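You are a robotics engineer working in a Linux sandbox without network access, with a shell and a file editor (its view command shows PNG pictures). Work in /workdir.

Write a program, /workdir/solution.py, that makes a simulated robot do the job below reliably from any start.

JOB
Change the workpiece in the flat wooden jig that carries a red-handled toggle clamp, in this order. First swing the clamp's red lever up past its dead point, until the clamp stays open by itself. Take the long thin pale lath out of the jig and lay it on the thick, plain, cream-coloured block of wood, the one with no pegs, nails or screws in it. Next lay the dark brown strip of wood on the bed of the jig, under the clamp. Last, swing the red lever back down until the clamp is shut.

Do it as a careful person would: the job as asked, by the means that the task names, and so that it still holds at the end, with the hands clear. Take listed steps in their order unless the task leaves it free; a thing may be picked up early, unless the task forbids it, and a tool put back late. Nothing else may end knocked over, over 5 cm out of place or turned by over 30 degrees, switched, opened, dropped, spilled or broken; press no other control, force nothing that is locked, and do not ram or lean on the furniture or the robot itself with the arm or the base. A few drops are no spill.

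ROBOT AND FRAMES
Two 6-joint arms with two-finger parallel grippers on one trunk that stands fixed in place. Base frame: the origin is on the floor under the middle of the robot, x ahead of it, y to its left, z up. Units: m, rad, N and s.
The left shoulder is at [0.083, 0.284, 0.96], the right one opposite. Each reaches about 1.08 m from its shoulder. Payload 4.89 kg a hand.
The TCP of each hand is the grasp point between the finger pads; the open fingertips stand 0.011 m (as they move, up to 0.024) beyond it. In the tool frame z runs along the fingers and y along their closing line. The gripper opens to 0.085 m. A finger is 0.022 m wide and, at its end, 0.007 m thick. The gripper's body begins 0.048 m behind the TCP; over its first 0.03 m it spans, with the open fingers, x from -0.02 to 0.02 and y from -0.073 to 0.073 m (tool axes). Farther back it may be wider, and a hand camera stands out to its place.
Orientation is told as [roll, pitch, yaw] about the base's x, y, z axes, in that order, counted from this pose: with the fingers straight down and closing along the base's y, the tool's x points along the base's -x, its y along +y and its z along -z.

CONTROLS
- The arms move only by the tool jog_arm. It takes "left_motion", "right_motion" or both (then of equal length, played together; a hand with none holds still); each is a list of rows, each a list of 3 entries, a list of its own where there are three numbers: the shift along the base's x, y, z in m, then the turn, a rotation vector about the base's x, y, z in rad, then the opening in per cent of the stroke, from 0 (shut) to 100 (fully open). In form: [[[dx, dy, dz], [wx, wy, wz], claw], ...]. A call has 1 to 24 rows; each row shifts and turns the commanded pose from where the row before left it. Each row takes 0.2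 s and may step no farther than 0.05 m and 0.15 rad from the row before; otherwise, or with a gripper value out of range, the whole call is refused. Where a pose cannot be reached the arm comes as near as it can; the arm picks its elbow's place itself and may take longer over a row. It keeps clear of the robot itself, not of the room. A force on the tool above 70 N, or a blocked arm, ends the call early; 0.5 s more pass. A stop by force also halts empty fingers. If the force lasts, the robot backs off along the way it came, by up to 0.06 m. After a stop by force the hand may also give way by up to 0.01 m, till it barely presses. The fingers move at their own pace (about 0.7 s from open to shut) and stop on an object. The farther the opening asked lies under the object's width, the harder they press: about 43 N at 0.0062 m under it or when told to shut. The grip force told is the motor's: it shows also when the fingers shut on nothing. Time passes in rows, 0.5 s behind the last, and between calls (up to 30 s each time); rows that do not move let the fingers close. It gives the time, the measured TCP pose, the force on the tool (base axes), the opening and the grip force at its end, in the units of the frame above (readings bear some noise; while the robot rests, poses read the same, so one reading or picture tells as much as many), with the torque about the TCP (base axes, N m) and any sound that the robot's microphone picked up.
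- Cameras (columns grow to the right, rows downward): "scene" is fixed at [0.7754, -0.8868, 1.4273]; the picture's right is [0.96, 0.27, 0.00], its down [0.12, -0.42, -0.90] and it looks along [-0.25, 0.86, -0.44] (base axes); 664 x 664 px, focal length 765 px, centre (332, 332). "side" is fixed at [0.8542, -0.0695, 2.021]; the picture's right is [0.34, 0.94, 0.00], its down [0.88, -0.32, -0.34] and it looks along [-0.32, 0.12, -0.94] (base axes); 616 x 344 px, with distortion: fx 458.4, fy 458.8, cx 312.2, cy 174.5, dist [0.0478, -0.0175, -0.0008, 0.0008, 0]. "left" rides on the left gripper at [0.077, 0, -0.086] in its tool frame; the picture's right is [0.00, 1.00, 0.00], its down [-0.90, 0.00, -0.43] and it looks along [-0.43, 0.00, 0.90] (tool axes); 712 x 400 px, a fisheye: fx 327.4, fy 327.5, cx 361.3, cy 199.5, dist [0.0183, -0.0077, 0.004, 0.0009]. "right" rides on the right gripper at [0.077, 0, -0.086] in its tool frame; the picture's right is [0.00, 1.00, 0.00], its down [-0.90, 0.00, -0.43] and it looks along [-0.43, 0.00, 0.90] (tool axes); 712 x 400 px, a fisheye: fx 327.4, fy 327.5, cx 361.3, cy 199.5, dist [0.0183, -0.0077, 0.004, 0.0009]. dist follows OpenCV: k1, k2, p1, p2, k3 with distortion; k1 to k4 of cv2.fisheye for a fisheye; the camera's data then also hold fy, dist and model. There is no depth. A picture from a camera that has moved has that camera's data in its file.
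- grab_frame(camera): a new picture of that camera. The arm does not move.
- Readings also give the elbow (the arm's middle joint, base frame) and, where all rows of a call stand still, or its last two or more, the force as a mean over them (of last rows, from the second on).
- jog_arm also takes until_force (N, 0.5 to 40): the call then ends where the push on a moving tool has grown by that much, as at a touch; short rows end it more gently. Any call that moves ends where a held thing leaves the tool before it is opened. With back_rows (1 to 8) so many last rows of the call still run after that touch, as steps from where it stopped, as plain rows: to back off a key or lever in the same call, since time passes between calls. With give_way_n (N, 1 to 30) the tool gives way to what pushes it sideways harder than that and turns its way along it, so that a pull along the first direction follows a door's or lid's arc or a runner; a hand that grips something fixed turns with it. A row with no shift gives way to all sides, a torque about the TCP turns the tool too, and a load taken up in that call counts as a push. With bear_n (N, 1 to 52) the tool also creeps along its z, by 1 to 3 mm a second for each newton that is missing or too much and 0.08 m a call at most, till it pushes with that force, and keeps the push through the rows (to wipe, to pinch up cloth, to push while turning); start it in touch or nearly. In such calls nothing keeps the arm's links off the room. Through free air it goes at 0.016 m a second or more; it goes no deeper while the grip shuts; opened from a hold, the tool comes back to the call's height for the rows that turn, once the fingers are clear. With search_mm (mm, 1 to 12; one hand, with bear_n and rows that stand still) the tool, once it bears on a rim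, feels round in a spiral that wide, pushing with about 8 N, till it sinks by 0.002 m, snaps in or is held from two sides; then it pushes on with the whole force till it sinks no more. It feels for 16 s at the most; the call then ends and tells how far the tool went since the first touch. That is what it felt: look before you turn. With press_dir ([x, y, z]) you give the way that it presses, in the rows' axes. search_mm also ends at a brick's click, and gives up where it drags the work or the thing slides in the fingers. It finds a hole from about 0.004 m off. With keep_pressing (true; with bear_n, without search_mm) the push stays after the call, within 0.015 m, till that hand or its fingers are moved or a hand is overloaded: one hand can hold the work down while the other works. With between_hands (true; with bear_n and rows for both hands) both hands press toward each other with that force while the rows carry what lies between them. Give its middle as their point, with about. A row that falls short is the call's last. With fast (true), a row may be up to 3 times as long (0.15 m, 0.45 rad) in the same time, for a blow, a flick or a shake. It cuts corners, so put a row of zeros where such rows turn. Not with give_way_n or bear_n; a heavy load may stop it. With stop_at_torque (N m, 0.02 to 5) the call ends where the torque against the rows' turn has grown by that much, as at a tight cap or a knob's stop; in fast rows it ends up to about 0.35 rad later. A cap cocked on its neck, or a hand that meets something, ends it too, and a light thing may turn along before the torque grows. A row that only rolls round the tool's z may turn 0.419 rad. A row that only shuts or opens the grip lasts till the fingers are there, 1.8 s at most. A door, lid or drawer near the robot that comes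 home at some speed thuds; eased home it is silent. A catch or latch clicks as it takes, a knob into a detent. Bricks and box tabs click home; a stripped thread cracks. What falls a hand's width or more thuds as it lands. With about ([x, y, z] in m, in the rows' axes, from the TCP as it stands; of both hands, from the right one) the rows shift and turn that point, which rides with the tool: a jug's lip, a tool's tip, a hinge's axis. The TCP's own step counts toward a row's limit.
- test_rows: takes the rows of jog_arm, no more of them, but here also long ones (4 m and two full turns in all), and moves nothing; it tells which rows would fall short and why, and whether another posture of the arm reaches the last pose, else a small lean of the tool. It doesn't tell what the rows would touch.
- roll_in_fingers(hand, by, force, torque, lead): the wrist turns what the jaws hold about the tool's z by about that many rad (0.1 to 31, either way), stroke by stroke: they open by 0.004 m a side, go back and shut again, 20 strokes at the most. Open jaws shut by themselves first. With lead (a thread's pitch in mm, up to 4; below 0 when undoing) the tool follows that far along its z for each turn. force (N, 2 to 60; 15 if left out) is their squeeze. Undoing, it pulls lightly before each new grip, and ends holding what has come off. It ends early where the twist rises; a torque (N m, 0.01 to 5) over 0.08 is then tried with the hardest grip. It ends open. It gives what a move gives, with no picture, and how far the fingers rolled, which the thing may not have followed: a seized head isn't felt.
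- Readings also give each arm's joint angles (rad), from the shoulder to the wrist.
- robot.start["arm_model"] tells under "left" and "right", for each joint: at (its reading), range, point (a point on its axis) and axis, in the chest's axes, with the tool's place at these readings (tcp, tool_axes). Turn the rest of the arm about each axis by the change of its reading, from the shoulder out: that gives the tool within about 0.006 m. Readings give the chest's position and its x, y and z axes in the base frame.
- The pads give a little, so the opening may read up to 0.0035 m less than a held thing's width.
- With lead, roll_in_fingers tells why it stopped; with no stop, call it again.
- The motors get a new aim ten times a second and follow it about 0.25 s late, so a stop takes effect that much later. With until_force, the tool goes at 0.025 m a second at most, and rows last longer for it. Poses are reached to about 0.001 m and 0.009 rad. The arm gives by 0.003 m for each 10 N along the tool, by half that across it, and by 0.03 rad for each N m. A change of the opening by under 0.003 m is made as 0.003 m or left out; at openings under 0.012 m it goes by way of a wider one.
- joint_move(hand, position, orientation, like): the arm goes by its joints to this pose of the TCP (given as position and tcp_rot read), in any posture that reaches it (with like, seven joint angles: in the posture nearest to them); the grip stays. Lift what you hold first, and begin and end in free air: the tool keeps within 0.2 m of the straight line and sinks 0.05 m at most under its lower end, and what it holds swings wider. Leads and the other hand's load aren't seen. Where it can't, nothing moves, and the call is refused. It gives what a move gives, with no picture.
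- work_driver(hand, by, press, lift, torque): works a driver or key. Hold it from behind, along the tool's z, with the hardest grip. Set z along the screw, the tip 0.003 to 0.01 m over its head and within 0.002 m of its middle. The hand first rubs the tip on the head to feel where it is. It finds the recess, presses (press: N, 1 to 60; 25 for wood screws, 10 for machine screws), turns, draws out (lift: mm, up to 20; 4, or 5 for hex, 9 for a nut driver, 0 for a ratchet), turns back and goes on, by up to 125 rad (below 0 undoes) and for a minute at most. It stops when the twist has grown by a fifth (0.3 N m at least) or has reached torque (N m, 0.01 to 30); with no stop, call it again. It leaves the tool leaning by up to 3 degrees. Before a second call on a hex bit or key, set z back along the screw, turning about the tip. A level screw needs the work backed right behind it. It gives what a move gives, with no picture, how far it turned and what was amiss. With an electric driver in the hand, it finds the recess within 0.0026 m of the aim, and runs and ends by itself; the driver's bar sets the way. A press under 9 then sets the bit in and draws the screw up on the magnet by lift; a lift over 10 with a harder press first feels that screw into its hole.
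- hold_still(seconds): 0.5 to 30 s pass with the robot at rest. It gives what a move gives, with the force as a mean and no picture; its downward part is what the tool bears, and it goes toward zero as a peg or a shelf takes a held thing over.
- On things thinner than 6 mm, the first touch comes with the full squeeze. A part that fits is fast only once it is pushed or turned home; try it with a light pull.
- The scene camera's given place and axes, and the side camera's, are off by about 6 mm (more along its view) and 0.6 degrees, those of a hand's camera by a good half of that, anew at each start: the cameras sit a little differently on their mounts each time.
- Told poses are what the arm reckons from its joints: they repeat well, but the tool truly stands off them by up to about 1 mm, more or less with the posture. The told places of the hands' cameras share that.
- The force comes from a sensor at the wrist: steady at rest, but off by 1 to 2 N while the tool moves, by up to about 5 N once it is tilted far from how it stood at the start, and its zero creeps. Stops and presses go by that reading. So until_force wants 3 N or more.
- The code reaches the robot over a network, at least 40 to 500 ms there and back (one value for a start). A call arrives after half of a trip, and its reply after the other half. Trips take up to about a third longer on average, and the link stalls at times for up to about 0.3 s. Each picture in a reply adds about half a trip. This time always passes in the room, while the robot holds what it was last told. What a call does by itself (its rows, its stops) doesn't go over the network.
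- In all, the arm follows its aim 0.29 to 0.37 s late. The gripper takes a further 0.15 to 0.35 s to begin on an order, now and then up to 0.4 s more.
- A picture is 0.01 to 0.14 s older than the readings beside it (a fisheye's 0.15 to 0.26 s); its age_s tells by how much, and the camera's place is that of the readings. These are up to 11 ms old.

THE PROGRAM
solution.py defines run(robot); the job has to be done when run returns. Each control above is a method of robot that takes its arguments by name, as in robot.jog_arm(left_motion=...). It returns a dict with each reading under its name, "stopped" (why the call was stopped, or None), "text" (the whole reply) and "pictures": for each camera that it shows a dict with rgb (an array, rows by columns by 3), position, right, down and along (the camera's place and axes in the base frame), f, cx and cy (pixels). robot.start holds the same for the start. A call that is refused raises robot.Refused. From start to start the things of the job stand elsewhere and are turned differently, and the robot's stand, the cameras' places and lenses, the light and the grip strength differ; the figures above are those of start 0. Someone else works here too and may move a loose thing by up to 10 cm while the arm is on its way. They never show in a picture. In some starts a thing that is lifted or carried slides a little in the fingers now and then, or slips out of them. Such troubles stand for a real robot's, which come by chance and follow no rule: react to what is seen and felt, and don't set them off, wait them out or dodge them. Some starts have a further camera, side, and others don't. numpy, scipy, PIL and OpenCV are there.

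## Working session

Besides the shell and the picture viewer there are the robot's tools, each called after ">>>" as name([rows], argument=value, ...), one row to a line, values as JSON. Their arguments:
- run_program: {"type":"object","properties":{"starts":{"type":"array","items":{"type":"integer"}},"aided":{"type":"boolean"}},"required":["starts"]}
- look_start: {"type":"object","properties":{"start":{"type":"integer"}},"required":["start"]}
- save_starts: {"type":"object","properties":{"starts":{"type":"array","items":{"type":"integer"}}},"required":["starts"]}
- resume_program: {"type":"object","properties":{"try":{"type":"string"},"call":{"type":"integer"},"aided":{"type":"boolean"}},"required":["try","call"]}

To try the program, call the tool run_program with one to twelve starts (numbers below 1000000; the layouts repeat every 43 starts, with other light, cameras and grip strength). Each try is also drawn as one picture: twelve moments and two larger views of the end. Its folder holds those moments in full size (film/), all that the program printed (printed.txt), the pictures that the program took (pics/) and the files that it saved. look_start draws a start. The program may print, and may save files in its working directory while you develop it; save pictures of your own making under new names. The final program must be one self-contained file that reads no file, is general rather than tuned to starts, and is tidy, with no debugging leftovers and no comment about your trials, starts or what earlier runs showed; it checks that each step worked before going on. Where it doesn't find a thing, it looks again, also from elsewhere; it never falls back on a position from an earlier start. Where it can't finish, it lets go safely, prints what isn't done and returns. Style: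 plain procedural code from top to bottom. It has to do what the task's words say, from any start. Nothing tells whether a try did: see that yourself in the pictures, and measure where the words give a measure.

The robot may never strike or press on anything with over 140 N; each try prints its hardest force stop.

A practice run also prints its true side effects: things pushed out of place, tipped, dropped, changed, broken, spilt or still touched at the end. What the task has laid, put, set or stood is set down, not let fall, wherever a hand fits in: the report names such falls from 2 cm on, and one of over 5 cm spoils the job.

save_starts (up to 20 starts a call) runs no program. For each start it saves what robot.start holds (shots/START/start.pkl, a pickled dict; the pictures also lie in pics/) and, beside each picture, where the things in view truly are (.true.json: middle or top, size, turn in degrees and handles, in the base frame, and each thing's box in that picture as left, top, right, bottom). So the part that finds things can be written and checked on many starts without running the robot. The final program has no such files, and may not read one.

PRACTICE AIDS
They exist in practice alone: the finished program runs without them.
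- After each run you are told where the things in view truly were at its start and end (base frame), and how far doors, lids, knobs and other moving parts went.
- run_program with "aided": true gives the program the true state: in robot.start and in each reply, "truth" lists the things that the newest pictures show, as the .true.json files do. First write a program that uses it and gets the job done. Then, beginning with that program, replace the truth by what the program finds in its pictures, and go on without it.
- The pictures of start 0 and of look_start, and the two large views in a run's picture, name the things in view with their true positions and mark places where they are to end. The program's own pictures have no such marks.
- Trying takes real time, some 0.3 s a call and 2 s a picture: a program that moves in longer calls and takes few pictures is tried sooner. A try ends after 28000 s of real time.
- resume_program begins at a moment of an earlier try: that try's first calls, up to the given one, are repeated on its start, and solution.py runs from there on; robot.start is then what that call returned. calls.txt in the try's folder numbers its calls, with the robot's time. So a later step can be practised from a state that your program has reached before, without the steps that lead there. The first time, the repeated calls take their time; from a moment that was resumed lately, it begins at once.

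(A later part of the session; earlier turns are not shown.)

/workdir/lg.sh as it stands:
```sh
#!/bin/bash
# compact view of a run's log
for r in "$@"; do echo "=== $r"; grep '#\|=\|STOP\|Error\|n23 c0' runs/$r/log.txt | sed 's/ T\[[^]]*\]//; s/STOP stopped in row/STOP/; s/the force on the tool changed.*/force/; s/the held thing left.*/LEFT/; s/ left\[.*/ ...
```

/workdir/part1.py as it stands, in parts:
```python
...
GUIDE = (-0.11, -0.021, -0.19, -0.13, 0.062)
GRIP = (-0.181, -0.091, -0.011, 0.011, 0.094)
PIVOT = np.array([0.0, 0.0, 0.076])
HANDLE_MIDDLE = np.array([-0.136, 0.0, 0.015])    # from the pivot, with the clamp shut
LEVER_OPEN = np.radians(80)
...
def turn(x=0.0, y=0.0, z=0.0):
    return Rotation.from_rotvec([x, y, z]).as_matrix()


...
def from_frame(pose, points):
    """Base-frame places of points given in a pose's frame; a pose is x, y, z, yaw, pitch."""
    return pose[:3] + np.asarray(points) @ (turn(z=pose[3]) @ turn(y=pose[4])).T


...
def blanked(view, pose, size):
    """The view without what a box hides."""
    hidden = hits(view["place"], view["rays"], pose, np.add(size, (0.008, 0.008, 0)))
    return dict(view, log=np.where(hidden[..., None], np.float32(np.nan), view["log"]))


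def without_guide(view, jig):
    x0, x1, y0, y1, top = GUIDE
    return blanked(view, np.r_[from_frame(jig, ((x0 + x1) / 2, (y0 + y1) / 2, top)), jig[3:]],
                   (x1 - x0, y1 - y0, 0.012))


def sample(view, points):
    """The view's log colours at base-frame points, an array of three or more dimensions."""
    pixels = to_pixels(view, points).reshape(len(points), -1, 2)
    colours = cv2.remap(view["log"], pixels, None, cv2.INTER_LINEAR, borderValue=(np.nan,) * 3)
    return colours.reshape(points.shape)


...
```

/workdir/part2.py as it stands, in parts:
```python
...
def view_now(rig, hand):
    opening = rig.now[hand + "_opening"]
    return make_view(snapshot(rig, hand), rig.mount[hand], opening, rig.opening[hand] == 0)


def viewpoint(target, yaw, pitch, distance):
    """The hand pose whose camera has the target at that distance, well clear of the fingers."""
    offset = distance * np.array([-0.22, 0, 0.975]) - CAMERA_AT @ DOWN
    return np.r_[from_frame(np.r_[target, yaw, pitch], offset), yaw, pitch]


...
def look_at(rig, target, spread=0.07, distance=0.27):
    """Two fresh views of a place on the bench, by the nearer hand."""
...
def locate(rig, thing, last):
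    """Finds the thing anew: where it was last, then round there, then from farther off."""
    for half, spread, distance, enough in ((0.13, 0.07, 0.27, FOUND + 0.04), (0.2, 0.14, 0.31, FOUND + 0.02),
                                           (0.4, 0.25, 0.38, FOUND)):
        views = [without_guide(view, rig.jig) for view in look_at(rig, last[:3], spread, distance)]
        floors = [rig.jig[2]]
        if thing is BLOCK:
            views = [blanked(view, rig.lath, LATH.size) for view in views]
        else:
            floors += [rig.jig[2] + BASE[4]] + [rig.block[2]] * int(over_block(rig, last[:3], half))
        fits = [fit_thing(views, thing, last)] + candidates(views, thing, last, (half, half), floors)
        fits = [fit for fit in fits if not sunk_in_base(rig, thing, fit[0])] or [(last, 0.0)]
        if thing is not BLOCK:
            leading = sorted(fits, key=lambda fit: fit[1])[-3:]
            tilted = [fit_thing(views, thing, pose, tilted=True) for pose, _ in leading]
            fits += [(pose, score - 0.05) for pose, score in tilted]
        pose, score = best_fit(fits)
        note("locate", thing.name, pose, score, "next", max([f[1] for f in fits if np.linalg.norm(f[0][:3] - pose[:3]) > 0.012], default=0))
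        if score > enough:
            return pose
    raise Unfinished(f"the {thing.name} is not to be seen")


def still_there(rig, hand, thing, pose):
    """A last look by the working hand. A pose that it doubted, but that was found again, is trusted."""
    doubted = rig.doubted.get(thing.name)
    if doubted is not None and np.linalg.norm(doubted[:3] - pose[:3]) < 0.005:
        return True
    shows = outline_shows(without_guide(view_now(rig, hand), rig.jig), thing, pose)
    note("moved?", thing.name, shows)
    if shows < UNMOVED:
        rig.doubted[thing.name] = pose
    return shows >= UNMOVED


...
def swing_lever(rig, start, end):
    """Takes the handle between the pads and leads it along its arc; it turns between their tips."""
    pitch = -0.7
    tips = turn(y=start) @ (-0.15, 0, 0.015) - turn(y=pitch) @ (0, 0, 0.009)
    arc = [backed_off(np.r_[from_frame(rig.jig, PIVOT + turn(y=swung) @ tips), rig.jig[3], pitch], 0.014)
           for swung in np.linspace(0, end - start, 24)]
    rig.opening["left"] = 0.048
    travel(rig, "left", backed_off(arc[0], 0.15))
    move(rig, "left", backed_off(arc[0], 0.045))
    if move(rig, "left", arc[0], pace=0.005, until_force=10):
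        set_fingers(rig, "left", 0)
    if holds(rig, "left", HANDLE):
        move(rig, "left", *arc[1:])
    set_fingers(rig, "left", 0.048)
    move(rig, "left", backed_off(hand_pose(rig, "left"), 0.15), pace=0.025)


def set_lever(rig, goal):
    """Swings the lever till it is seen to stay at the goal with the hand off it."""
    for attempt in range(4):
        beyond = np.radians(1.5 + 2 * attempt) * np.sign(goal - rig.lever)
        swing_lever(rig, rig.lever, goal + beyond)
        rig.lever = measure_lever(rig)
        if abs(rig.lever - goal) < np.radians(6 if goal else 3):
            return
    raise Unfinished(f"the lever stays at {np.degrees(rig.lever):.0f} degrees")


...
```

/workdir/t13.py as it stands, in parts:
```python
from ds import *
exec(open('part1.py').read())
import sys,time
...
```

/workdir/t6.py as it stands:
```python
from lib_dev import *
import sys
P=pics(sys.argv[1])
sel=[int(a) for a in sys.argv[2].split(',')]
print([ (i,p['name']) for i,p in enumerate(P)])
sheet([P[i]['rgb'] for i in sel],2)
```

```bash
cd /workdir; ./lg.sh 007_start23 007_start12 | grep -v 'lever (\|rough\|found'; for s in 5 13 0 14; do ./lg.sh 007_start$s | grep 'n23\|moved\|locate\|jig\|grip\|short\|LEFT' | sed 's/\[[-0-9. ]*\]//; s/  # //; s/[0-9]* [0-9.]* l n23 c0  p\[[^]]*\]//' | tr '\n' ';'; echo; done
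```

```text
=== 007_start23
  = pine lath ([0.69, 0.19, 0.908], -90.0, 0)
  = maple rail ([0.534, -0.131, 0.897], 95.0, 0)
  = walnut offcut ([0.584, 0.249, 0.891], 85.0, 0)
  # jig [0.7785 0.2500 0.8802 0.0000] 0.654 0.881 0.879
32 78.0 l n23 c0  p[0.7499, 0.2498, 1.1064] F[-17.9, -4.1, -13.0] o0.0218 g21  
  # lever 79.500
  # locate lath [0.6910 0.1897 0.9182 1.5667] 0.367 next 0.216
  # locate block [0.5347 -0.1308 0.9152 1.6528] 0.486 next 0
  # grip right 0 -0.008
  # moved? lath 0.696
  = pine lath ([0.62, 0.009, 0.941], -90.0, 1)
  # moved? block 0.848
56 131.7 r n24 c0 u4 p[0.5358, -0.1381, 0.9408] F[-0.2, 0.2, 0.7] o0.0402 g21 STOP 12 : force
  = pine lath ([0.535, -0.13, 0.925], -85.0, 0)
  # locate lath [0.5359 -0.1305 0.9352 1.6584] 0.417 next 0.243
  # locate strip [0.5850 0.2494 0.9022 1.4813] 0.693 next 0.296
  # grip left 0 0
  # moved? strip 0.674
73 164.6 l n14 c54 u5 p[0.5854, 0.2487, 0.9198] F[0.7, -0.1, 1.1] o0.0464 g0 STOP 11 : force
  # short 0.015
77 171.4 l n14 c0 u4 p[0.5692, 0.1852, 0.9213] F[1.1, -0.1, -0.1] o0.0320 g21 STOP 5 : force
  = walnut offcut ([0.569, 0.185, 0.891], 90.0, 0)
  # locate strip [0.5694 0.1854 0.9022 1.5742] 0.661 next 0.330
  # grip left 0 0
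  # moved? strip 0.705
93 203.5 l n20 c0 u4 p[0.6353, 0.1774, 0.923] F[1.8, 0.4, 0.2] o0.0316 g21 STOP 10 : force
  # short -0.001
95 208.6 l n15 c0 u4 p[0.696, 0.1782, 0.9231] F[1.2, 0.9, 0.9] o0.0316 g20 STOP 5 : force
  = walnut offcut ([0.696, 0.178, 0.909], 90.0, 0)
  # locate strip [0.6962 0.1778 0.9202 1.5690] 0.379 next 0
107 234.8 l n23 c0  p[0.6313, 0.2498, 0.992] F[14.5, -3.8, 16.7] o0.0218 g21  
  # lever -1.000
  # locate strip [0.6953 0.1787 0.9202 1.5615] 0.258 next 0.116
  # locate strip [0.6963 0.1785 0.9202 1.5665] 0.282 next 0.068
  # locate lath [0.5359 -0.1305 0.9352 1.6617] 0.413 next 0.237
=== 007_start12
  = pine lath ([0.69, 0.09, 0.908], -90.0, 0)
  = maple rail ([0.564, -0.189, 0.897], 89.0, 0)
  = walnut offcut ([0.501, 0.207, 0.891], -91.0, 0)
  # jig [0.7768 0.1500 0.8799 0.0062] 0.604 0.880 0.880
32 82.1 l n23 c0  p[0.7443, 0.1502, 1.1024] F[-36.0, 7.4, -12.6] o0.0219 g37  
  # lever 79.000
  # locate lath [0.6893 0.0889 0.9179 1.5650] 0.365 next 0.230
  # locate block [0.5626 -0.1905 0.9149 1.5553] 0.529 next 0
  # grip right 0 -0.007
  # moved? lath 0.677
  = pine lath ([0.62, -0.049, 0.941], -89.0, 1)
  # moved? block 0.273
56 139.3 r n24 c0 u4 p[0.6346, 0.07, 0.9228] F[0.0, -0.8, 1.0] o0.0399 g38 STOP 22 : force
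  = pine lath ([0.635, 0.078, 0.908], -89.0, 0)
  # locate lath [0.6340 0.0774 0.9179 1.5884] 0.425 next 0.196
  # locate block [0.5622 -0.1905 0.9149 1.5657] 0.497 next 0
  # grip right 0 0.000
  # moved? lath 0.641
79 193.5 r n24 c0 u4 p[0.5627, -0.1902, 0.941] F[0.3, 0.2, 1.7] o0.0399 g37 STOP 11 : force
  = pine lath ([0.563, -0.191, 0.925], -91.0, 0)
  # locate lath [0.5612 -0.1927 0.9349 1.5600] 0.423 next 0.237
  # locate strip [0.5005 0.2059 0.9019 1.5490] 0.679 next 0.338
  # grip left 0 0
  # moved? strip 0.462
100 241.3 l n20 c0 u4 p[0.6345, 0.0774, 0.9228] F[0.0, -0.2, 1.6] o0.0316 g38 STOP 10 : force
  # short -0.001
102 246.7 l n15 c0 u4 p[0.6942, 0.0769, 0.9229] F[-0.6, -0.6, 0.3] o0.0316 g38 STOP 5 : force
  = walnut offcut ([0.694, 0.078, 0.909], -90.0, 0)
  # locate strip [0.6933 0.0765 0.9199 1.5755] 0.391 next 0.359
114 274.5 l n23 c0  p[0.6305, 0.1504, 0.9905] F[16.2, 1.5, 17.6] o0.0219 g38  
  # lever -1.000
  # locate strip [0.6933 0.0765 0.9199 1.5755] 0.288 next 0.258
  # locate lath [0.5618 -0.1927 0.9349 1.5600] 0.417 next 0.232
rough jig  0.517;jig  0.578 0.880 0.880; F[-20.7, 4.0, -15.8] o0.0220 g33  ;locate lath  0.342 next 0.214;locate block  0.334 next 0.116;grip right 0 -0.008;moved? lath 0.597;moved? block 0.742;locate lath  0.345 next 0.167;locate strip  0.553 next 0.284;grip left 0 0;moved? strip 0.756;short 0.008;short 0.008;locate strip  0.393 next 0; F[19.4, -2.8, 15.7] o0.0220 g32  ;locate strip  0.281 next 0.127;locate lath  0.352 next 0.165;
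rough jig  0.640;jig  0.642 0.881 0.879; F[-27.7, 7.6, -11.9] o0.0220 g29  ;locate lath  0.337 next 0.219;locate block  0.440 next 0;grip right 0 -0.008;moved? lath 0.577;moved? block 0.554;locate lath  0.406 next 0.235;locate strip  0.626 next 0.199;grip left 0 0;moved? strip 0.556;short 0.004;locate strip  0.367 next 0.341; F[13.8, 7.4, 19.9] o0.0220 g30  ;locate strip  0.265 next 0.237;locate strip  0.264 next 0.011;locate lath  0.435 next 0.250;
rough jig  0.578;jig  0.581 0.881 0.881; F[-35.8, -0.4, -13.0] o0.0221 g42  ;locate lath  0.371 next 0;locate block  0.478 next 0;grip left -0.120 -0.008;moved? lath 0.655;moved? block 0.876;locate lath  0.357 next 0.195;locate strip  0.679 next 0.381;grip left 0 0;moved? strip 0.746;short -0.001;locate strip  0.390 next 0.365; F[26.9, -5.4, 24.4] o0.0221 g43  ;locate strip  0.267 next 0.004;locate strip  0.269 next 0.097;locate lath  0.378 next 0.197;
rough jig  0.592;jig  0.596 0.880 0.880; F[-14.4, -1.4, -12.9] o0.0221 g21  ;locate lath  0.425 next 0.201;locate block  0.411 next 0;grip right 0 -0.008;moved? lath 0.668;moved? block 0.749;locate lath  0.435 next 0.208;locate strip  0.492 next 0.352;grip left 0 0;moved? strip 0.736;short -0.001;locate strip  0.390 next 0; F[17.7, 0.3, 15.8] o0.0221 g22  ;locate strip  0.282 next 0;locate lath  0.441 next 0.213;
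```

```bash
cd /workdir && for s in 23 12 0; do grep -B2 -A1 -E '^[0-9]+ [0-9.]+ l n23 c0' runs/007_start$s/log.txt | cut -c1-175| sed 's/{.until_force.: 10}//'; done; python t6.py 007_start12 17,18 > /dev/null
```

```text
30 70.9 l n9 c56  p[0.6253, 0.2508, 0.9755] r[-0.004, -0.7, -0.002] F[0.2, -0.5, -0.3] T[0.1, -0.05, 0.01] o0.0484 g0  
31 72.6 l n1 c0  p[0.6255, 0.2495, 0.9756] r[-0.007, -0.7, 0.007] F[0.0, -2.9, -0.9] T[-0.02, -0.15, 0.11] o0.0218 g21  
32 78.0 l n23 c0  p[0.7499, 0.2498, 1.1064] r[0.002, -0.674, -0.002] F[-17.9, -4.1, -13.0] T[-0.11, 0.44, -0.09] o0.0218 g21  
33 80.4 l n1 c56  p[0.7559, 0.2511, 1.1102] r[0.003, -0.703, -0.002] F[1.2, -1.2, -0.8] T[0.18, 0.0, 0.09] o0.0476 g0  
--
105 227.9 l n9 c56  p[0.7618, 0.2496, 1.1102] r[-0.001, -0.702, -0.002] F[0.6, 0.1, -1.5] T[0.03, -0.11, -0.04] o0.0480 g0  
106 229.5 l n1 c0  p[0.7618, 0.2496, 1.1102] r[-0.003, -0.702, -0.002] F[1.2, -0.9, -1.5] T[-0.04, -0.07, -0.15] o0.0218 g20  
107 234.8 l n23 c0  p[0.6313, 0.2498, 0.992] r[0.005, -0.726, 0.0] F[14.5, -3.8, 16.7] T[0.13, -0.51, -0.05] o0.0218 g21  
108 237.3 l n1 c56  p[0.6274, 0.2507, 0.9828] r[-0.004, -0.7, 0.005] F[0.9, 0.3, -0.9] T[0.02, -0.04, -0.06] o0.0476 g0  
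30 74.5 l n9 c56  p[0.6233, 0.1496, 0.9753] r[0.002, -0.7, -0.002] F[0.5, -2.6, 2.8] T[0.3, 0.28, 0.29] o0.0485 g0  
31 76.6 l n1 c0  p[0.6232, 0.1503, 0.9753] r[0.004, -0.7, 0.0] F[-0.5, 0.7, 2.5] T[0.29, 0.18, 0.11] o0.0219 g37  
32 82.1 l n23 c0  p[0.7443, 0.1502, 1.1024] r[0.003, -0.661, 0.005] F[-36.0, 7.4, -12.6] T[0.43, 0.97, 0.47] o0.0219 g37  
33 84.7 l n1 c56  p[0.7552, 0.1492, 1.1105] r[-0.008, -0.702, 0.003] F[0.1, -1.9, 2.6] T[0.24, 0.21, 0.22] o0.0485 g0  
--
112 267.3 l n9 c56  p[0.7597, 0.1503, 1.1093] r[0.0, -0.698, 0.012] F[0.7, -2.4, 2.2] T[0.27, 0.25, 0.23] o0.0479 g0  
113 269.0 l n1 c0  p[0.7596, 0.1503, 1.1095] r[0.002, -0.698, 0.01] F[0.0, -2.2, 2.9] T[0.43, 0.45, 0.31] o0.0219 g38  
114 274.5 l n23 c0  p[0.6305, 0.1504, 0.9905] r[0.002, -0.729, 0.004] F[16.2, 1.5, 17.6] T[0.38, -0.27, -0.04] o0.0219 g38  
115 276.6 l n1 c56  p[0.6254, 0.149, 0.9823] r[-0.007, -0.7, 0.007] F[0.5, -1.6, 2.2] T[0.21, 0.25, 0.18] o0.0488 g0  
30 77.4 l n9 c56  p[0.7222, 0.1995, 0.9765] r[0.002, -0.702, 0.005] F[-0.8, 1.0, 0.9] T[-0.06, 0.02, -0.06] o0.0485 g0  
31 79.3 l n1 c0  p[0.7221, 0.199, 0.9762] r[-0.007, -0.701, 0.009] F[-0.6, -1.1, 0.5] T[-0.23, -0.07, -0.39] o0.0221 g43  
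32 84.9 l n23 c0  p[0.8439, 0.1995, 1.1043] r[0.002, -0.665, -0.002] F[-35.8, -0.4, -13.0] T[-0.1, 0.53, -0.06] o0.0221 g42  
33 88.1 l n1 c56  p[0.8534, 0.2007, 1.1112] r[0.002, -0.7, 0.007] F[-0.9, 0.6, 0.1] T[-0.04, -0.08, -0.07] o0.0485 g0  
--
96 241.5 l n9 c56  p[0.8585, 0.2003, 1.1116] r[0.0, -0.703, 0.003] F[-1.3, 1.2, 0.5] T[-0.09, -0.09, -0.08] o0.0485 g0  
97 243.3 l n1 c0  p[0.8583, 0.1993, 1.1115] r[-0.002, -0.705, 0.004] F[-0.7, -2.1, 0.2] T[-0.22, -0.22, -0.34] o0.0221 g43  
98 248.9 l n23 c0  p[0.7327, 0.1994, 0.9966] r[-0.007, -0.74, 0.01] F[26.9, -5.4, 24.4] T[-0.19, -0.72, -0.31] o0.0221 g43  
99 250.8 l n1 c56  p[0.7248, 0.2011, 0.9832] r[0.005, -0.696, 0.014] F[-1.0, 1.1, 0.3] T[-0.07, -0.05, -0.09] o0.0485 g0  
```

View /workdir/pics/m.png

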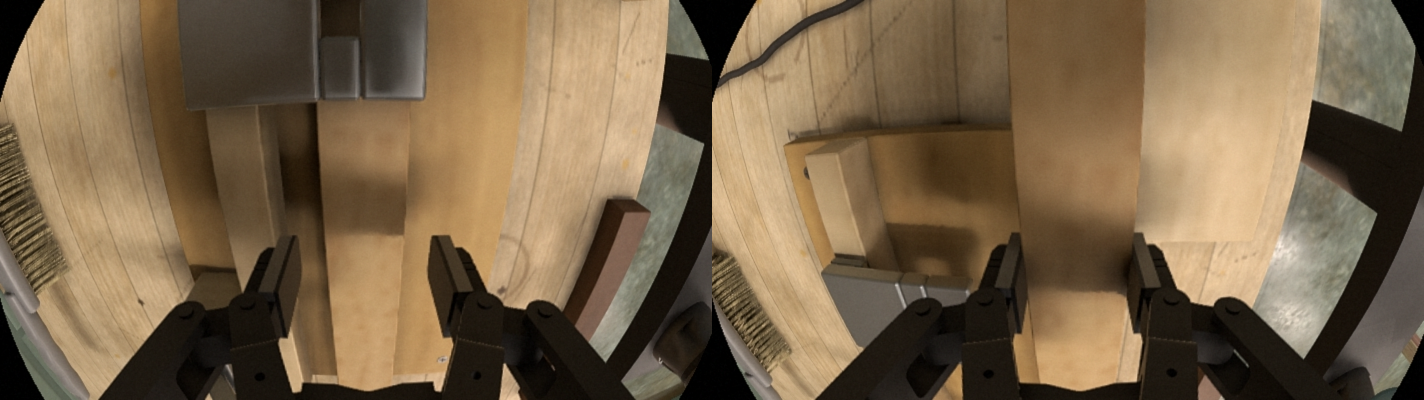

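```bash
cd /workdir && python - <<'E'
s=open('part1.py').read()
a=s.index("def without_guide"); b=s.index("def sample(")
s=s[:a]+'''def without_part(view, jig, part, depth):
    """The view without what a part of the jig hides, down to that depth under its top."""
    x0, x1, y0, y1, top = part
    return blanked(view, np.r_[from_frame(jig, ((x0 + x1) / 2, (y0 + y1) / 2, top)), jig[3:]],
                   (x1 - x0, y1 - y0, depth))


'''+s[b:]
s=s.replace("PIVOT = np.array","SHUT_CLAMP = (-0.181, 0.0, -0.011, 0.011, 0.1)\nPIVOT = np.array")
open('part1.py','w').write(s)
s=open('part2.py').read()
s=s.replace('''        views = [without_guide(view, rig.jig) for view in look_at(rig, last[:3], spread, distance)]
''','''        views = [without_jig(rig, view) for view in look_at(rig, last[:3], spread, distance)]
''')
s=s.replace("without_guide(view_now(rig, hand), rig.jig)","without_jig(rig, view_now(rig, hand))")
s=s.replace('''def viewpoint(''','''def without_jig(rig, view):
    """The view without what the guide hides, and the clamp when it is shut."""
    view = without_part(view, rig.jig, GUIDE, 0.012)
    return without_part(view, rig.jig, SHUT_CLAMP, 0.058) if rig.lever < LEVER_OPEN / 4 else view


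def viewpoint(''')
s=s.replace("turn(y=pitch) @ (0, 0, 0.009)","turn(y=pitch) @ (0, 0, 0.015)").replace("rig.jig[3], pitch], 0.014)","rig.jig[3], pitch], 0.02)")
s=s.replace("if abs(rig.lever - goal) < np.radians(6 if goal else 3):","if rig.lever > goal - np.radians(6) if goal else rig.lever < np.radians(1.5):")
open('part2.py','w').write(s)
E
cat part1.py part2.py devtail.py > solution.py; python -c "import solution"
cat > lg2.sh <<'E'
#!/bin/bash
for r in "$@"; do echo -n "$r: "; ./lg.sh $r | grep 'n23\|moved\|locate\|# jig\|grip\|short\|LEFT\|Error\|# lever' | sed 's/\[[-0-9. ]*\]//; s/  # //; s/[0-9]* [0-9.]* l n23 c0  p//; s/o0.02[0-9]* //; s/locate //; s/ next /\//; s/moved? /?/; s/  */ /g' | tr '\n' ';'; echo; done
E
chmod +x lg2.sh
```

```text
(no output)
```

>>> run_program(starts=[15,16,17,18,19,20,21,22,24,25], aided=true)

```text
start 15: the program ran to its end; ended at 246 s after 106 calls; force stops 0; side effects: none; picture: runs/008_start15/film.png
truly, at the start (base frame, m): toggle clamp lever middle [0.714, 0.15, 0.97], turned to -0.0 degrees (shut 0.0, open 80.0); pine lath middle [0.74, 0.09, 0.908], turned -90.0 degrees; maple rail middle [0.573, -0.27, 0.897], turned -89.0 degrees; walnut offcut middle [0.549, 0.477, 0.891], turned 93.0 degrees; dowelling jig bed top [0.743, 0.07, 0.898], turned -90.0 degrees
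truly, at the end (base frame, m): toggle clamp lever middle [0.714, 0.15, 0.97], turned to -0.0 degrees (shut 0.0, open 80.0); pine lath middle [0.573, -0.271, 0.925], turned -88.0 degrees; maple rail middle [0.573, -0.27, 0.897], turned -89.0 degrees; walnut offcut middle [0.745, 0.078, 0.909], turned 89.0 degrees; dowelling jig bed top [0.743, 0.07, 0.898], turned -90.0 degrees; right joint dowel middle [0.686, 0.47, 0.943], slid to 0.0 (shut 0.0, open 0.019); left joint dowel middle [0.691, 0.57, 0.943], slid to 0.0 (shut 0.0, open 0.019); pegged oak joint middle [0.688, 0.52, 0.907], turned -93.0 degrees
truly, parts that move: toggle clamp lever turns from 0 (shut) to 80 (open) degrees: -0 at the start, -0 to 80 on the way, -0 at the end; right joint dowel slides from 0 (shut) to 19 (open) mm: 0 at the start, 0 to 0 on the way, 0 at the end; toggle clamp pad slides from 0 (shut) to 5 (open) mm: -0 at the start, -0 to -0 on the way, -0 at the end; toggle clamp arm turns from 0 (shut) to 49 (open) degrees: -0 at the start, -0 to 49.5 on the way, -0 at the end; left joint dowel slides from 0 (shut) to 19 (open) mm: 0 at the start, 0 to 0 on the way, 0 at the end; joinery bench middle drawer slides from 0 (shut) to 315 (open) mm: 0 at the start, 0 to 0 on the way, 0 at the end; right cleat screw slides from 0 (shut) to 20 (open) mm: -0 at the start, -0 to -0 on the way, -0 at the end; branding iron switch turns from 0 (shut) to 50 (open) degrees: -0 at the start, -0 to -0 on the way, -0 at the end
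Done: the lath lies on the block and the strip is clamped.

start 16: the program ran to its end; ended at 248 s after 105 calls; force stops 0; side effects: none; picture: runs/008_start16/film.png
truly, at the start (base frame, m): toggle clamp lever middle [0.664, 0.15, 0.97], turned to -0.0 degrees (shut 0.0, open 80.0); pine lath middle [0.69, 0.09, 0.908], turned -90.0 degrees; maple rail middle [0.523, -0.27, 0.897], turned -89.0 degrees; walnut offcut middle [0.54, 0.174, 0.891], turned 117.0 degrees; dowelling jig bed top [0.693, 0.07, 0.898], turned -90.0 degrees; toggle clamp pad middle [0.698, 0.15, 0.931], slid to -0.0 (shut 0.0, open 0.005); toggle clamp arm middle [0.737, 0.15, 0.956], turned to -0.0 degrees (shut 0.0, open 49.0); right joint dowel middle [0.636, 0.47, 0.943], slid to 0.0 (shut 0.0, open 0.019); pegged oak joint middle [0.638, 0.52, 0.907], turned -93.0 degrees
truly, at the end (base frame, m): toggle clamp lever middle [0.664, 0.15, 0.97], turned to 0.0 degrees (shut 0.0, open 80.0); pine lath middle [0.523, -0.272, 0.925], turned -88.0 degrees; maple rail middle [0.523, -0.27, 0.897], turned -89.0 degrees; walnut offcut middle [0.694, 0.078, 0.909], turned 90.0 degrees; dowelling jig bed top [0.693, 0.07, 0.898], turned -90.0 degrees; right joint dowel middle [0.636, 0.47, 0.943], slid to 0.0 (shut 0.0, open 0.019); left joint dowel middle [0.641, 0.57, 0.943], slid to 0.0 (shut 0.0, open 0.019); pegged oak joint middle [0.638, 0.52, 0.907], turned -93.0 degrees; branding iron middle [0.726, -0.575, 0.925], turned 0.0 degrees
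truly, parts that move: toggle clamp lever turns from 0 (shut) to 80 (open) degrees: -0 at the start, -0 to 80 on the way, 0 at the end; toggle clamp pad slides from 0 (shut) to 5 (open) mm: -0 at the start, -0 to -0 on the way, -0 at the end; toggle clamp arm turns from 0 (shut) to 49 (open) degrees: -0 at the start, -0 to 49.5 on the way, -0 at the end; right joint dowel slides from 0 (shut) to 19 (open) mm: 0 at the start, 0 to 0 on the way, 0 at the end; left joint dowel slides from 0 (shut) to 19 (open) mm: 0 at the start, 0 to 0 on the way, 0 at the end; joinery bench middle drawer slides from 0 (shut) to 315 (open) mm: 0 at the start, 0 to 0 on the way, 0 at the end; right cleat screw slides from 0 (shut) to 20 (open) mm: -0 at the start, -0 to -0 on the way, -0 at the end; branding iron switch turns from 0 (shut) to 50 (open) degrees: -0 at the start, -0 to -0 on the way, -0 at the end
Done: the lath lies on the block and the strip is clamped.

start 17: the program ran to its end; ended at 245 s after 105 calls; force stops 0; side effects: none; picture: runs/008_start17/film.png
truly, at the start (base frame, m): toggle clamp lever middle [0.664, 0.1, 0.97], turned to -0.0 degrees (shut 0.0, open 80.0); pine lath middle [0.69, 0.04, 0.908], turned -90.0 degrees; maple rail middle [0.523, -0.32, 0.897], turned -89.0 degrees; walnut offcut middle [0.535, 0.147, 0.891], turned -99.0 degrees; dowelling jig bed top [0.693, 0.02, 0.898], turned -90.0 degrees
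truly, at the end (base frame, m): toggle clamp lever middle [0.664, 0.1, 0.97], turned to -0.0 degrees (shut 0.0, open 80.0); pine lath middle [0.523, -0.32, 0.925], turned -88.0 degrees; maple rail middle [0.523, -0.32, 0.897], turned -89.0 degrees; walnut offcut middle [0.695, 0.028, 0.909], turned -90.0 degrees; dowelling jig bed top [0.693, 0.02, 0.898], turned -90.0 degrees; right joint dowel middle [0.636, 0.42, 0.943], slid to 0.0 (shut 0.0, open 0.019); left joint dowel middle [0.641, 0.52, 0.943], slid to 0.0 (shut 0.0, open 0.019); pegged oak joint middle [0.638, 0.47, 0.907], turned -93.0 degrees
truly, parts that move: toggle clamp lever turns from 0 (shut) to 80 (open) degrees: -0 at the start, -0 to 80 on the way, -0 at the end; right joint dowel slides from 0 (shut) to 19 (open) mm: 0 at the start, 0 to 0 on the way, 0 at the end; left joint dowel slides from 0 (shut) to 19 (open) mm: 0 at the start, 0 to 0 on the way, 0 at the end; toggle clamp pad slides from 0 (shut) to 5 (open) mm: -0 at the start, -0 to -0 on the way, -0 at the end; toggle clamp arm turns from 0 (shut) to 49 (open) degrees: -0 at the start, -0 to 49.5 on the way, -0 at the end; joinery bench middle drawer slides from 0 (shut) to 315 (open) mm: 0 at the start, 0 to 0 on the way, 0 at the end; middle cleat screw slides from 0 (shut) to 20 (open) mm: 20 at the start, 20 to 20 on the way, 20 at the end; right cleat screw slides from 0 (shut) to 20 (open) mm: -0 at the start, -0 to -0 on the way, -0 at the end
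Done: the lath lies on the block and the strip is clamped.

start 18: the program ran to its end; ended at 232 s after 105 calls; force stops 0; side effects: none; picture: runs/008_start18/film.png
truly, at the start (base frame, m): toggle clamp lever middle [0.714, 0.2, 0.97], turned to -0.0 degrees (shut 0.0, open 80.0); pine lath middle [0.74, 0.14, 0.908], turned -90.0 degrees; maple rail middle [0.573, -0.22, 0.897], turned -89.0 degrees; walnut offcut middle [0.6, 0.163, 0.891], turned 105.0 degrees; dowelling jig bed top [0.743, 0.12, 0.898], turned -90.0 degrees
truly, at the end (base frame, m): toggle clamp lever middle [0.714, 0.2, 0.97], turned to -0.0 degrees (shut 0.0, open 80.0); pine lath middle [0.575, -0.222, 0.925], turned -88.0 degrees; maple rail middle [0.573, -0.22, 0.897], turned -89.0 degrees; walnut offcut middle [0.745, 0.128, 0.909], turned 90.0 degrees; dowelling jig bed top [0.743, 0.12, 0.898], turned -90.0 degrees; right joint dowel middle [0.686, 0.52, 0.943], slid to 0.0 (shut 0.0, open 0.019); left joint dowel middle [0.691, 0.62, 0.943], slid to 0.0 (shut 0.0, open 0.019)
truly, parts that move: toggle clamp lever turns from 0 (shut) to 80 (open) degrees: -0 at the start, -0 to 80 on the way, -0 at the end; toggle clamp pad slides from 0 (shut) to 5 (open) mm: -0 at the start, -0 to -0 on the way, -0 at the end; toggle clamp arm turns from 0 (shut) to 49 (open) degrees: -0 at the start, -0 to 49.5 on the way, -0 at the end; right joint dowel slides from 0 (shut) to 19 (open) mm: 0 at the start, 0 to 0 on the way, 0 at the end; left joint dowel slides from 0 (shut) to 19 (open) mm: 0 at the start, 0 to 0 on the way, 0 at the end; joinery bench middle drawer slides from 0 (shut) to 315 (open) mm: 0 at the start, 0 to 0 on the way, 0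 at the end; branding iron switch turns from 0 (shut) to 50 (open) degrees: -0 at the start, -0 to -0 on the way, -0 at the end; middle cleat screw slides from 0 (shut) to 20 (open) mm: 20 at the start, 20 to 20 on the way, 20 at the end
Done: the lath lies on the block and the strip is clamped.

start 19: the program ran to its end; ended at 379 s after 158 calls; force stops 0; side effects: none; picture: runs/008_start19/film.png
truly, at the start (base frame, m): toggle clamp lever middle [0.714, 0.2, 0.97], turned to -0.0 degrees (shut 0.0, open 80.0); pine lath middle [0.74, 0.14, 0.908], turned -90.0 degrees; maple rail middle [0.573, -0.22, 0.897], turned -89.0 degrees; walnut offcut middle [0.599, 0.163, 0.891], turned 86.0 degrees; dowelling jig bed top [0.743, 0.12, 0.898], turned -90.0 degrees; right joint dowel middle [0.686, 0.52, 0.943], slid to 0.0 (shut 0.0, open 0.019); left joint dowel middle [0.691, 0.62, 0.943], slid to 0.0 (shut 0.0, open 0.019); pegged oak joint middle [0.688, 0.57, 0.907], turned -93.0 degrees
truly, at the end (base frame, m): toggle clamp lever middle [0.714, 0.2, 0.97], turned to 0.0 degrees (shut 0.0, open 80.0); pine lath middle [0.573, -0.221, 0.925], turned -88.0 degrees; maple rail middle [0.573, -0.22, 0.897], turned -89.0 degrees; walnut offcut middle [0.744, 0.131, 0.909], turned 90.0 degrees; dowelling jig bed top [0.743, 0.12, 0.898], turned -90.0 degrees; right joint dowel middle [0.686, 0.52, 0.943], slid to 0.0 (shut 0.0, open 0.019); left joint dowel middle [0.691, 0.62, 0.943], slid to 0.0 (shut 0.0, open 0.019)
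truly, parts that move: toggle clamp lever turns from 0 (shut) to 80 (open) degrees: -0 at the start, -0 to 80 on the way, 0 at the end; right joint dowel slides from 0 (shut) to 19 (open) mm: 0 at the start, 0 to 0 on the way, 0 at the end; left joint dowel slides from 0 (shut) to 19 (open) mm: 0 at the start, 0 to 0 on the way, 0 at the end; toggle clamp pad slides from 0 (shut) to 5 (open) mm: -0 at the start, -0 to -0 on the way, -0 at the end; toggle clamp arm turns from 0 (shut) to 49 (open) degrees: -0 at the start, -0 to 49.5 on the way, -0 at the end; joinery bench middle drawer slides from 0 (shut) to 315 (open) mm: 0 at the start, 0 to 0 on the way, 0 at the end; branding iron switch turns from 0 (shut) to 50 (open) degrees: -0 at the start, -0 to -0 on the way, -0 at the end; middle cleat screw slides from 0 (shut) to 20 (open) mm: 20 at the start, 20 to 20 on the way, 20 at the end
Done: the lath lies on the block and the strip is clamped.

start 20: the program ran to its end; ended at 260 s after 105 calls; force stops 0; side effects: none; picture: runs/008_start20/film.png
truly, at the start (base frame, m): toggle clamp lever middle [0.714, 0.2, 0.97], turned to -0.0 degrees (shut 0.0, open 80.0); pine lath middle [0.74, 0.14, 0.908], turned -90.0 degrees; maple rail middle [0.573, -0.22, 0.897], turned -89.0 degrees; walnut offcut middle [0.591, 0.276, 0.891], turned 107.0 degrees; dowelling jig bed top [0.743, 0.12, 0.898], turned -90.0 degrees
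truly, at the end (base frame, m): toggle clamp lever middle [0.714, 0.2, 0.97], turned to -0.0 degrees (shut 0.0, open 80.0); pine lath middle [0.573, -0.221, 0.925], turned -88.0 degrees; maple rail middle [0.573, -0.22, 0.897], turned -89.0 degrees; walnut offcut middle [0.744, 0.128, 0.909], turned 90.0 degrees; dowelling jig bed top [0.743, 0.12, 0.898], turned -90.0 degrees; right joint dowel middle [0.686, 0.52, 0.943], slid to 0.0 (shut 0.0, open 0.019); left joint dowel middle [0.691, 0.62, 0.943], slid to 0.0 (shut 0.0, open 0.019)
truly, parts that move: toggle clamp lever turns from 0 (shut) to 80 (open) degrees: -0 at the start, -0 to 80 on the way, -0 at the end; toggle clamp pad slides from 0 (shut) to 5 (open) mm: -0 at the start, -0 to -0 on the way, -0 at the end; toggle clamp arm turns from 0 (shut) to 49 (open) degrees: -0 at the start, -0 to 49.5 on the way, -0 at the end; right joint dowel slides from 0 (shut) to 19 (open) mm: 0 at the start, 0 to 0 on the way, 0 at the end; left joint dowel slides from 0 (shut) to 19 (open) mm: 0 at the start, 0 to 0 on the way, 0 at the end; joinery bench middle drawer slides from 0 (shut) to 315 (open) mm: 0 at the start, 0 to 0 on the way, 0 at the end; branding iron switch turns from 0 (shut) to 50 (open) degrees: -0 at the start, -0 to -0 on the way, -0 at the end; middle cleat screw slides from 0 (shut) to 20 (open) mm: 20 at the start, 20 to 20 on the way, 20 at the end
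Done: the lath lies on the block and the strip is clamped.

start 21: the program ran to its end; ended at 279 s after 116 calls; force stops 0; side effects: none; picture: runs/008_start21/film.png
truly, at the start (base frame, m): toggle clamp lever middle [0.664, 0.1, 0.97], turned to -0.0 degrees (shut 0.0, open 80.0); pine lath middle [0.69, 0.04, 0.908], turned -90.0 degrees; maple rail middle [0.523, -0.32, 0.897], turned -89.0 degrees; walnut offcut middle [0.566, 0.187, 0.891], turned -90.0 degrees; dowelling jig bed top [0.693, 0.02, 0.898], turned -90.0 degrees; right joint dowel middle [0.636, 0.42, 0.943], slid to 0.0 (shut 0.0, open 0.019)
truly, at the end (base frame, m): toggle clamp lever middle [0.664, 0.1, 0.97], turned to -0.0 degrees (shut 0.0, open 80.0); pine lath middle [0.523, -0.32, 0.925], turned -89.0 degrees; maple rail middle [0.523, -0.32, 0.897], turned -89.0 degrees; walnut offcut middle [0.694, 0.03, 0.909], turned -90.0 degrees; dowelling jig bed top [0.693, 0.02, 0.898], turned -90.0 degrees; right joint dowel middle [0.636, 0.42, 0.943], slid to 0.0 (shut 0.0, open 0.019); left joint dowel middle [0.641, 0.52, 0.943], slid to 0.0 (shut 0.0, open 0.019); pegged oak joint middle [0.638, 0.47, 0.907], turned -93.0 degrees
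truly, parts that move: toggle clamp lever turns from 0 (shut) to 80 (open) degrees: -0 at the start, -0 to 80 on the way, -0 at the end; right joint dowel slides from 0 (shut) to 19 (open) mm: 0 at the start, 0 to 0 on the way, 0 at the end; left joint dowel slides from 0 (shut) to 19 (open) mm: 0 at the start, 0 to 0 on the way, 0 at the end; toggle clamp pad slides from 0 (shut) to 5 (open) mm: -0 at the start, -0 to -0 on the way, -0 at the end; toggle clamp arm turns from 0 (shut) to 49 (open) degrees: -0 at the start, -0 to 49.5 on the way, -0 at the end; joinery bench middle drawer slides from 0 (shut) to 315 (open) mm: 0 at the start, 0 to 0 on the way, 0 at the end; right cleat screw slides from 0 (shut) to 20 (open) mm: -0 at the start, -0 to -0 on the way, -0 at the end; middle cleat screw slides from 0 (shut) to 20 (open) mm: 20 at the start, 20 to 20 on the way, 20 at the end
Done: the lath lies on the block and the strip is clamped.

start 22: the program ran to its end; ended at 248 s after 107 calls; force stops 0; side effects: none; picture: runs/008_start22/film.png
truly, at the start (base frame, m): toggle clamp lever middle [0.714, 0.1, 0.97], turned to -0.0 degrees (shut 0.0, open 80.0); pine lath middle [0.74, 0.04, 0.908], turned -90.0 degrees; maple rail middle [0.573, -0.32, 0.897], turned -89.0 degrees; walnut offcut middle [0.749, 0.281, 0.891], turned 8.0 degrees; dowelling jig bed top [0.743, 0.02, 0.898], turned -90.0 degrees; right joint dowel middle [0.686, 0.42, 0.943], slid to 0.0 (shut 0.0, open 0.019); pegged oak joint middle [0.688, 0.47, 0.907], turned -93.0 degrees; left joint dowel middle [0.691, 0.52, 0.943], slid to 0.0 (shut 0.0, open 0.019); toggle clamp pad middle [0.748, 0.1, 0.931], slid to -0.0 (shut 0.0, open 0.005); toggle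 clamp arm middle [0.787, 0.1, 0.956], turned to -0.0 degrees (shut 0.0, open 49.0)
truly, at the end (base frame, m): toggle clamp lever middle [0.714, 0.1, 0.97], turned to 0.0 degrees (shut 0.0, open 80.0); pine lath middle [0.574, -0.32, 0.925], turned -88.0 degrees; maple rail middle [0.573, -0.32, 0.897], turned -89.0 degrees; walnut offcut middle [0.744, 0.03, 0.909], turned 90.0 degrees; dowelling jig bed top [0.743, 0.02, 0.898], turned -90.0 degrees; right joint dowel middle [0.686, 0.42, 0.943], slid to 0.0 (shut 0.0, open 0.019); left joint dowel middle [0.691, 0.52, 0.943], slid to 0.0 (shut 0.0, open 0.019); pegged oak joint middle [0.688, 0.47, 0.907], turned -93.0 degrees
truly, parts that move: toggle clamp lever turns from 0 (shut) to 80 (open) degrees: -0 at the start, -0 to 80 on the way, 0 at the end; right joint dowel slides from 0 (shut) to 19 (open) mm: 0 at the start, 0 to 0 on the way, 0 at the end; left joint dowel slides from 0 (shut) to 19 (open) mm: 0 at the start, 0 to 0 on the way, 0 at the end; toggle clamp pad slides from 0 (shut) to 5 (open) mm: -0 at the start, -0 to -0 on the way, -0 at the end; toggle clamp arm turns from 0 (shut) to 49 (open) degrees: -0 at the start, -0 to 49.5 on the way, -0 at the end; joinery bench middle drawer slides from 0 (shut) to 315 (open) mm: 0 at the start, 0 to 0 on the way, 0 at the end; right cleat screw slides from 0 (shut) to 20 (open) mm: -0 at the start, -0 to -0 on the way, -0 at the end; branding iron switch turns from 0 (shut) to 50 (open) degrees: -0 at the start, -0 to -0 on the way, -0 at the end
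Done: the lath lies on the block and the strip is clamped.

start 24: the program ran to its end; ended at 261 s after 107 calls; force stops 0; side effects: none; picture: runs/008_start24/film.png
truly, at the start (base frame, m): toggle clamp lever middle [0.664, 0.15, 0.97], turned to -0.0 degrees (shut 0.0, open 80.0); pine lath middle [0.69, 0.09, 0.908], turned -90.0 degrees; maple rail middle [0.539, -0.216, 0.897], turned 88.0 degrees; walnut offcut middle [0.741, 0.342, 0.891], turned -14.0 degrees; dowelling jig bed top [0.693, 0.07, 0.898], turned -90.0 degrees; toggle clamp pad middle [0.698, 0.15, 0.931], slid to -0.0 (shut 0.0, open 0.005); toggle clamp arm middle [0.737, 0.15, 0.956], turned to -0.0 degrees (shut 0.0, open 49.0)
truly, at the end (base frame, m): toggle clamp lever middle [0.664, 0.15, 0.97], turned to -0.0 degrees (shut 0.0, open 80.0); pine lath middle [0.538, -0.217, 0.925], turned -92.0 degrees; maple rail middle [0.539, -0.216, 0.897], turned 88.0 degrees; walnut offcut middle [0.693, 0.082, 0.909], turned 90.0 degrees; dowelling jig bed top [0.693, 0.07, 0.898], turned -90.0 degrees; right joint dowel middle [0.636, 0.47, 0.943], slid to 0.0 (shut 0.0, open 0.019); left joint dowel middle [0.641, 0.57, 0.943], slid to 0.0 (shut 0.0, open 0.019); pegged oak joint middle [0.638, 0.52, 0.907], turned -93.0 degrees
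truly, parts that move: toggle clamp lever turns from 0 (shut) to 80 (open) degrees: -0 at the start, -0 to 80 on the way, -0 at the end; toggle clamp pad slides from 0 (shut) to 5 (open) mm: -0 at the start, -0 to -0 on the way, -0 at the end; toggle clamp arm turns from 0 (shut) to 49 (open) degrees: -0 at the start, -0 to 49.5 on the way, -0 at the end; right joint dowel slides from 0 (shut) to 19 (open) mm: 0 at the start, 0 to 0 on the way, 0 at the end; left joint dowel slides from 0 (shut) to 19 (open) mm: 0 at the start, 0 to 0 on the way, 0 at the end; joinery bench middle drawer slides from 0 (shut) to 315 (open) mm: 0 at the start, 0 to 0 on the way, 0 at the end; sixth orange spring clamp arm turns from 0 (shut) to 30 (open) degrees: -0 at the start, -0 to -0 on the way, -0 at the end; right cleat screw slides from 0 (shut) to 20 (open) mm: -0 at the start, -0 to -0 on the way, -0 at the end
Done: the lath lies on the block and the strip is clamped.

start 25: the program ran to its end; ended at 254 s after 107 calls; force stops 0; side effects: none; picture: runs/008_start25/film.png
truly, at the start (base frame, m): toggle clamp lever middle [0.764, 0.05, 0.97], turned to -0.0 degrees (shut 0.0, open 80.0); pine lath middle [0.79, -0.01, 0.908], turned -90.0 degrees; maple rail middle [0.625, -0.327, 0.897], turned -89.0 degrees; walnut offcut middle [0.628, 0.307, 0.891], turned 98.0 degrees; dowelling jig bed top [0.793, -0.03, 0.898], turned -90.0 degrees; right joint dowel middle [0.736, 0.37, 0.943], slid to 0.0 (shut 0.0, open 0.019); left joint dowel middle [0.741, 0.47, 0.943], slid to 0.0 (shut 0.0, open 0.019); pegged oak joint middle [0.738, 0.42, 0.907], turned -93.0 degrees
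truly, at the end (base frame, m): toggle clamp lever middle [0.764, 0.05, 0.97], turned to -0.0 degrees (shut 0.0, open 80.0); pine lath middle [0.627, -0.325, 0.925], turned -89.0 degrees; maple rail middle [0.625, -0.327, 0.897], turned -89.0 degrees; walnut offcut middle [0.795, -0.022, 0.909], turned 90.0 degrees; dowelling jig bed top [0.793, -0.03, 0.898], turned -90.0 degrees
truly, parts that move: toggle clamp lever turns from 0 (shut) to 80 (open) degrees: -0 at the start, -0 to 80 on the way, -0 at the end; right joint dowel slides from 0 (shut) to 19 (open) mm: 0 at the start, 0 to 0 on the way, 0 at the end; left joint dowel slides from 0 (shut) to 19 (open) mm: 0 at the start, 0 to 0 on the way, 0 at the end; toggle clamp pad slides from 0 (shut) to 5 (open) mm: -0 at the start, -0 to -0 on the way, -0 at the end; toggle clamp arm turns from 0 (shut) to 49 (open) degrees: -0 at the start, -0 to 49.5 on the way, -0 at the end; joinery bench middle drawer slides from 0 (shut) to 315 (open) mm: 0 at the start, 0 to 0 on the way, 0 at the end; right cleat screw slides from 0 (shut) to 20 (open) mm: -0 at the start, -0 to -0 on the way, -0 at the end; sixth orange spring clamp arm turns from 0 (shut) to 30 (open) degrees: -0 at the start, -0 to -0 on the way, -0 at the end
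Done: the lath lies on the block and the strip is clamped.
```

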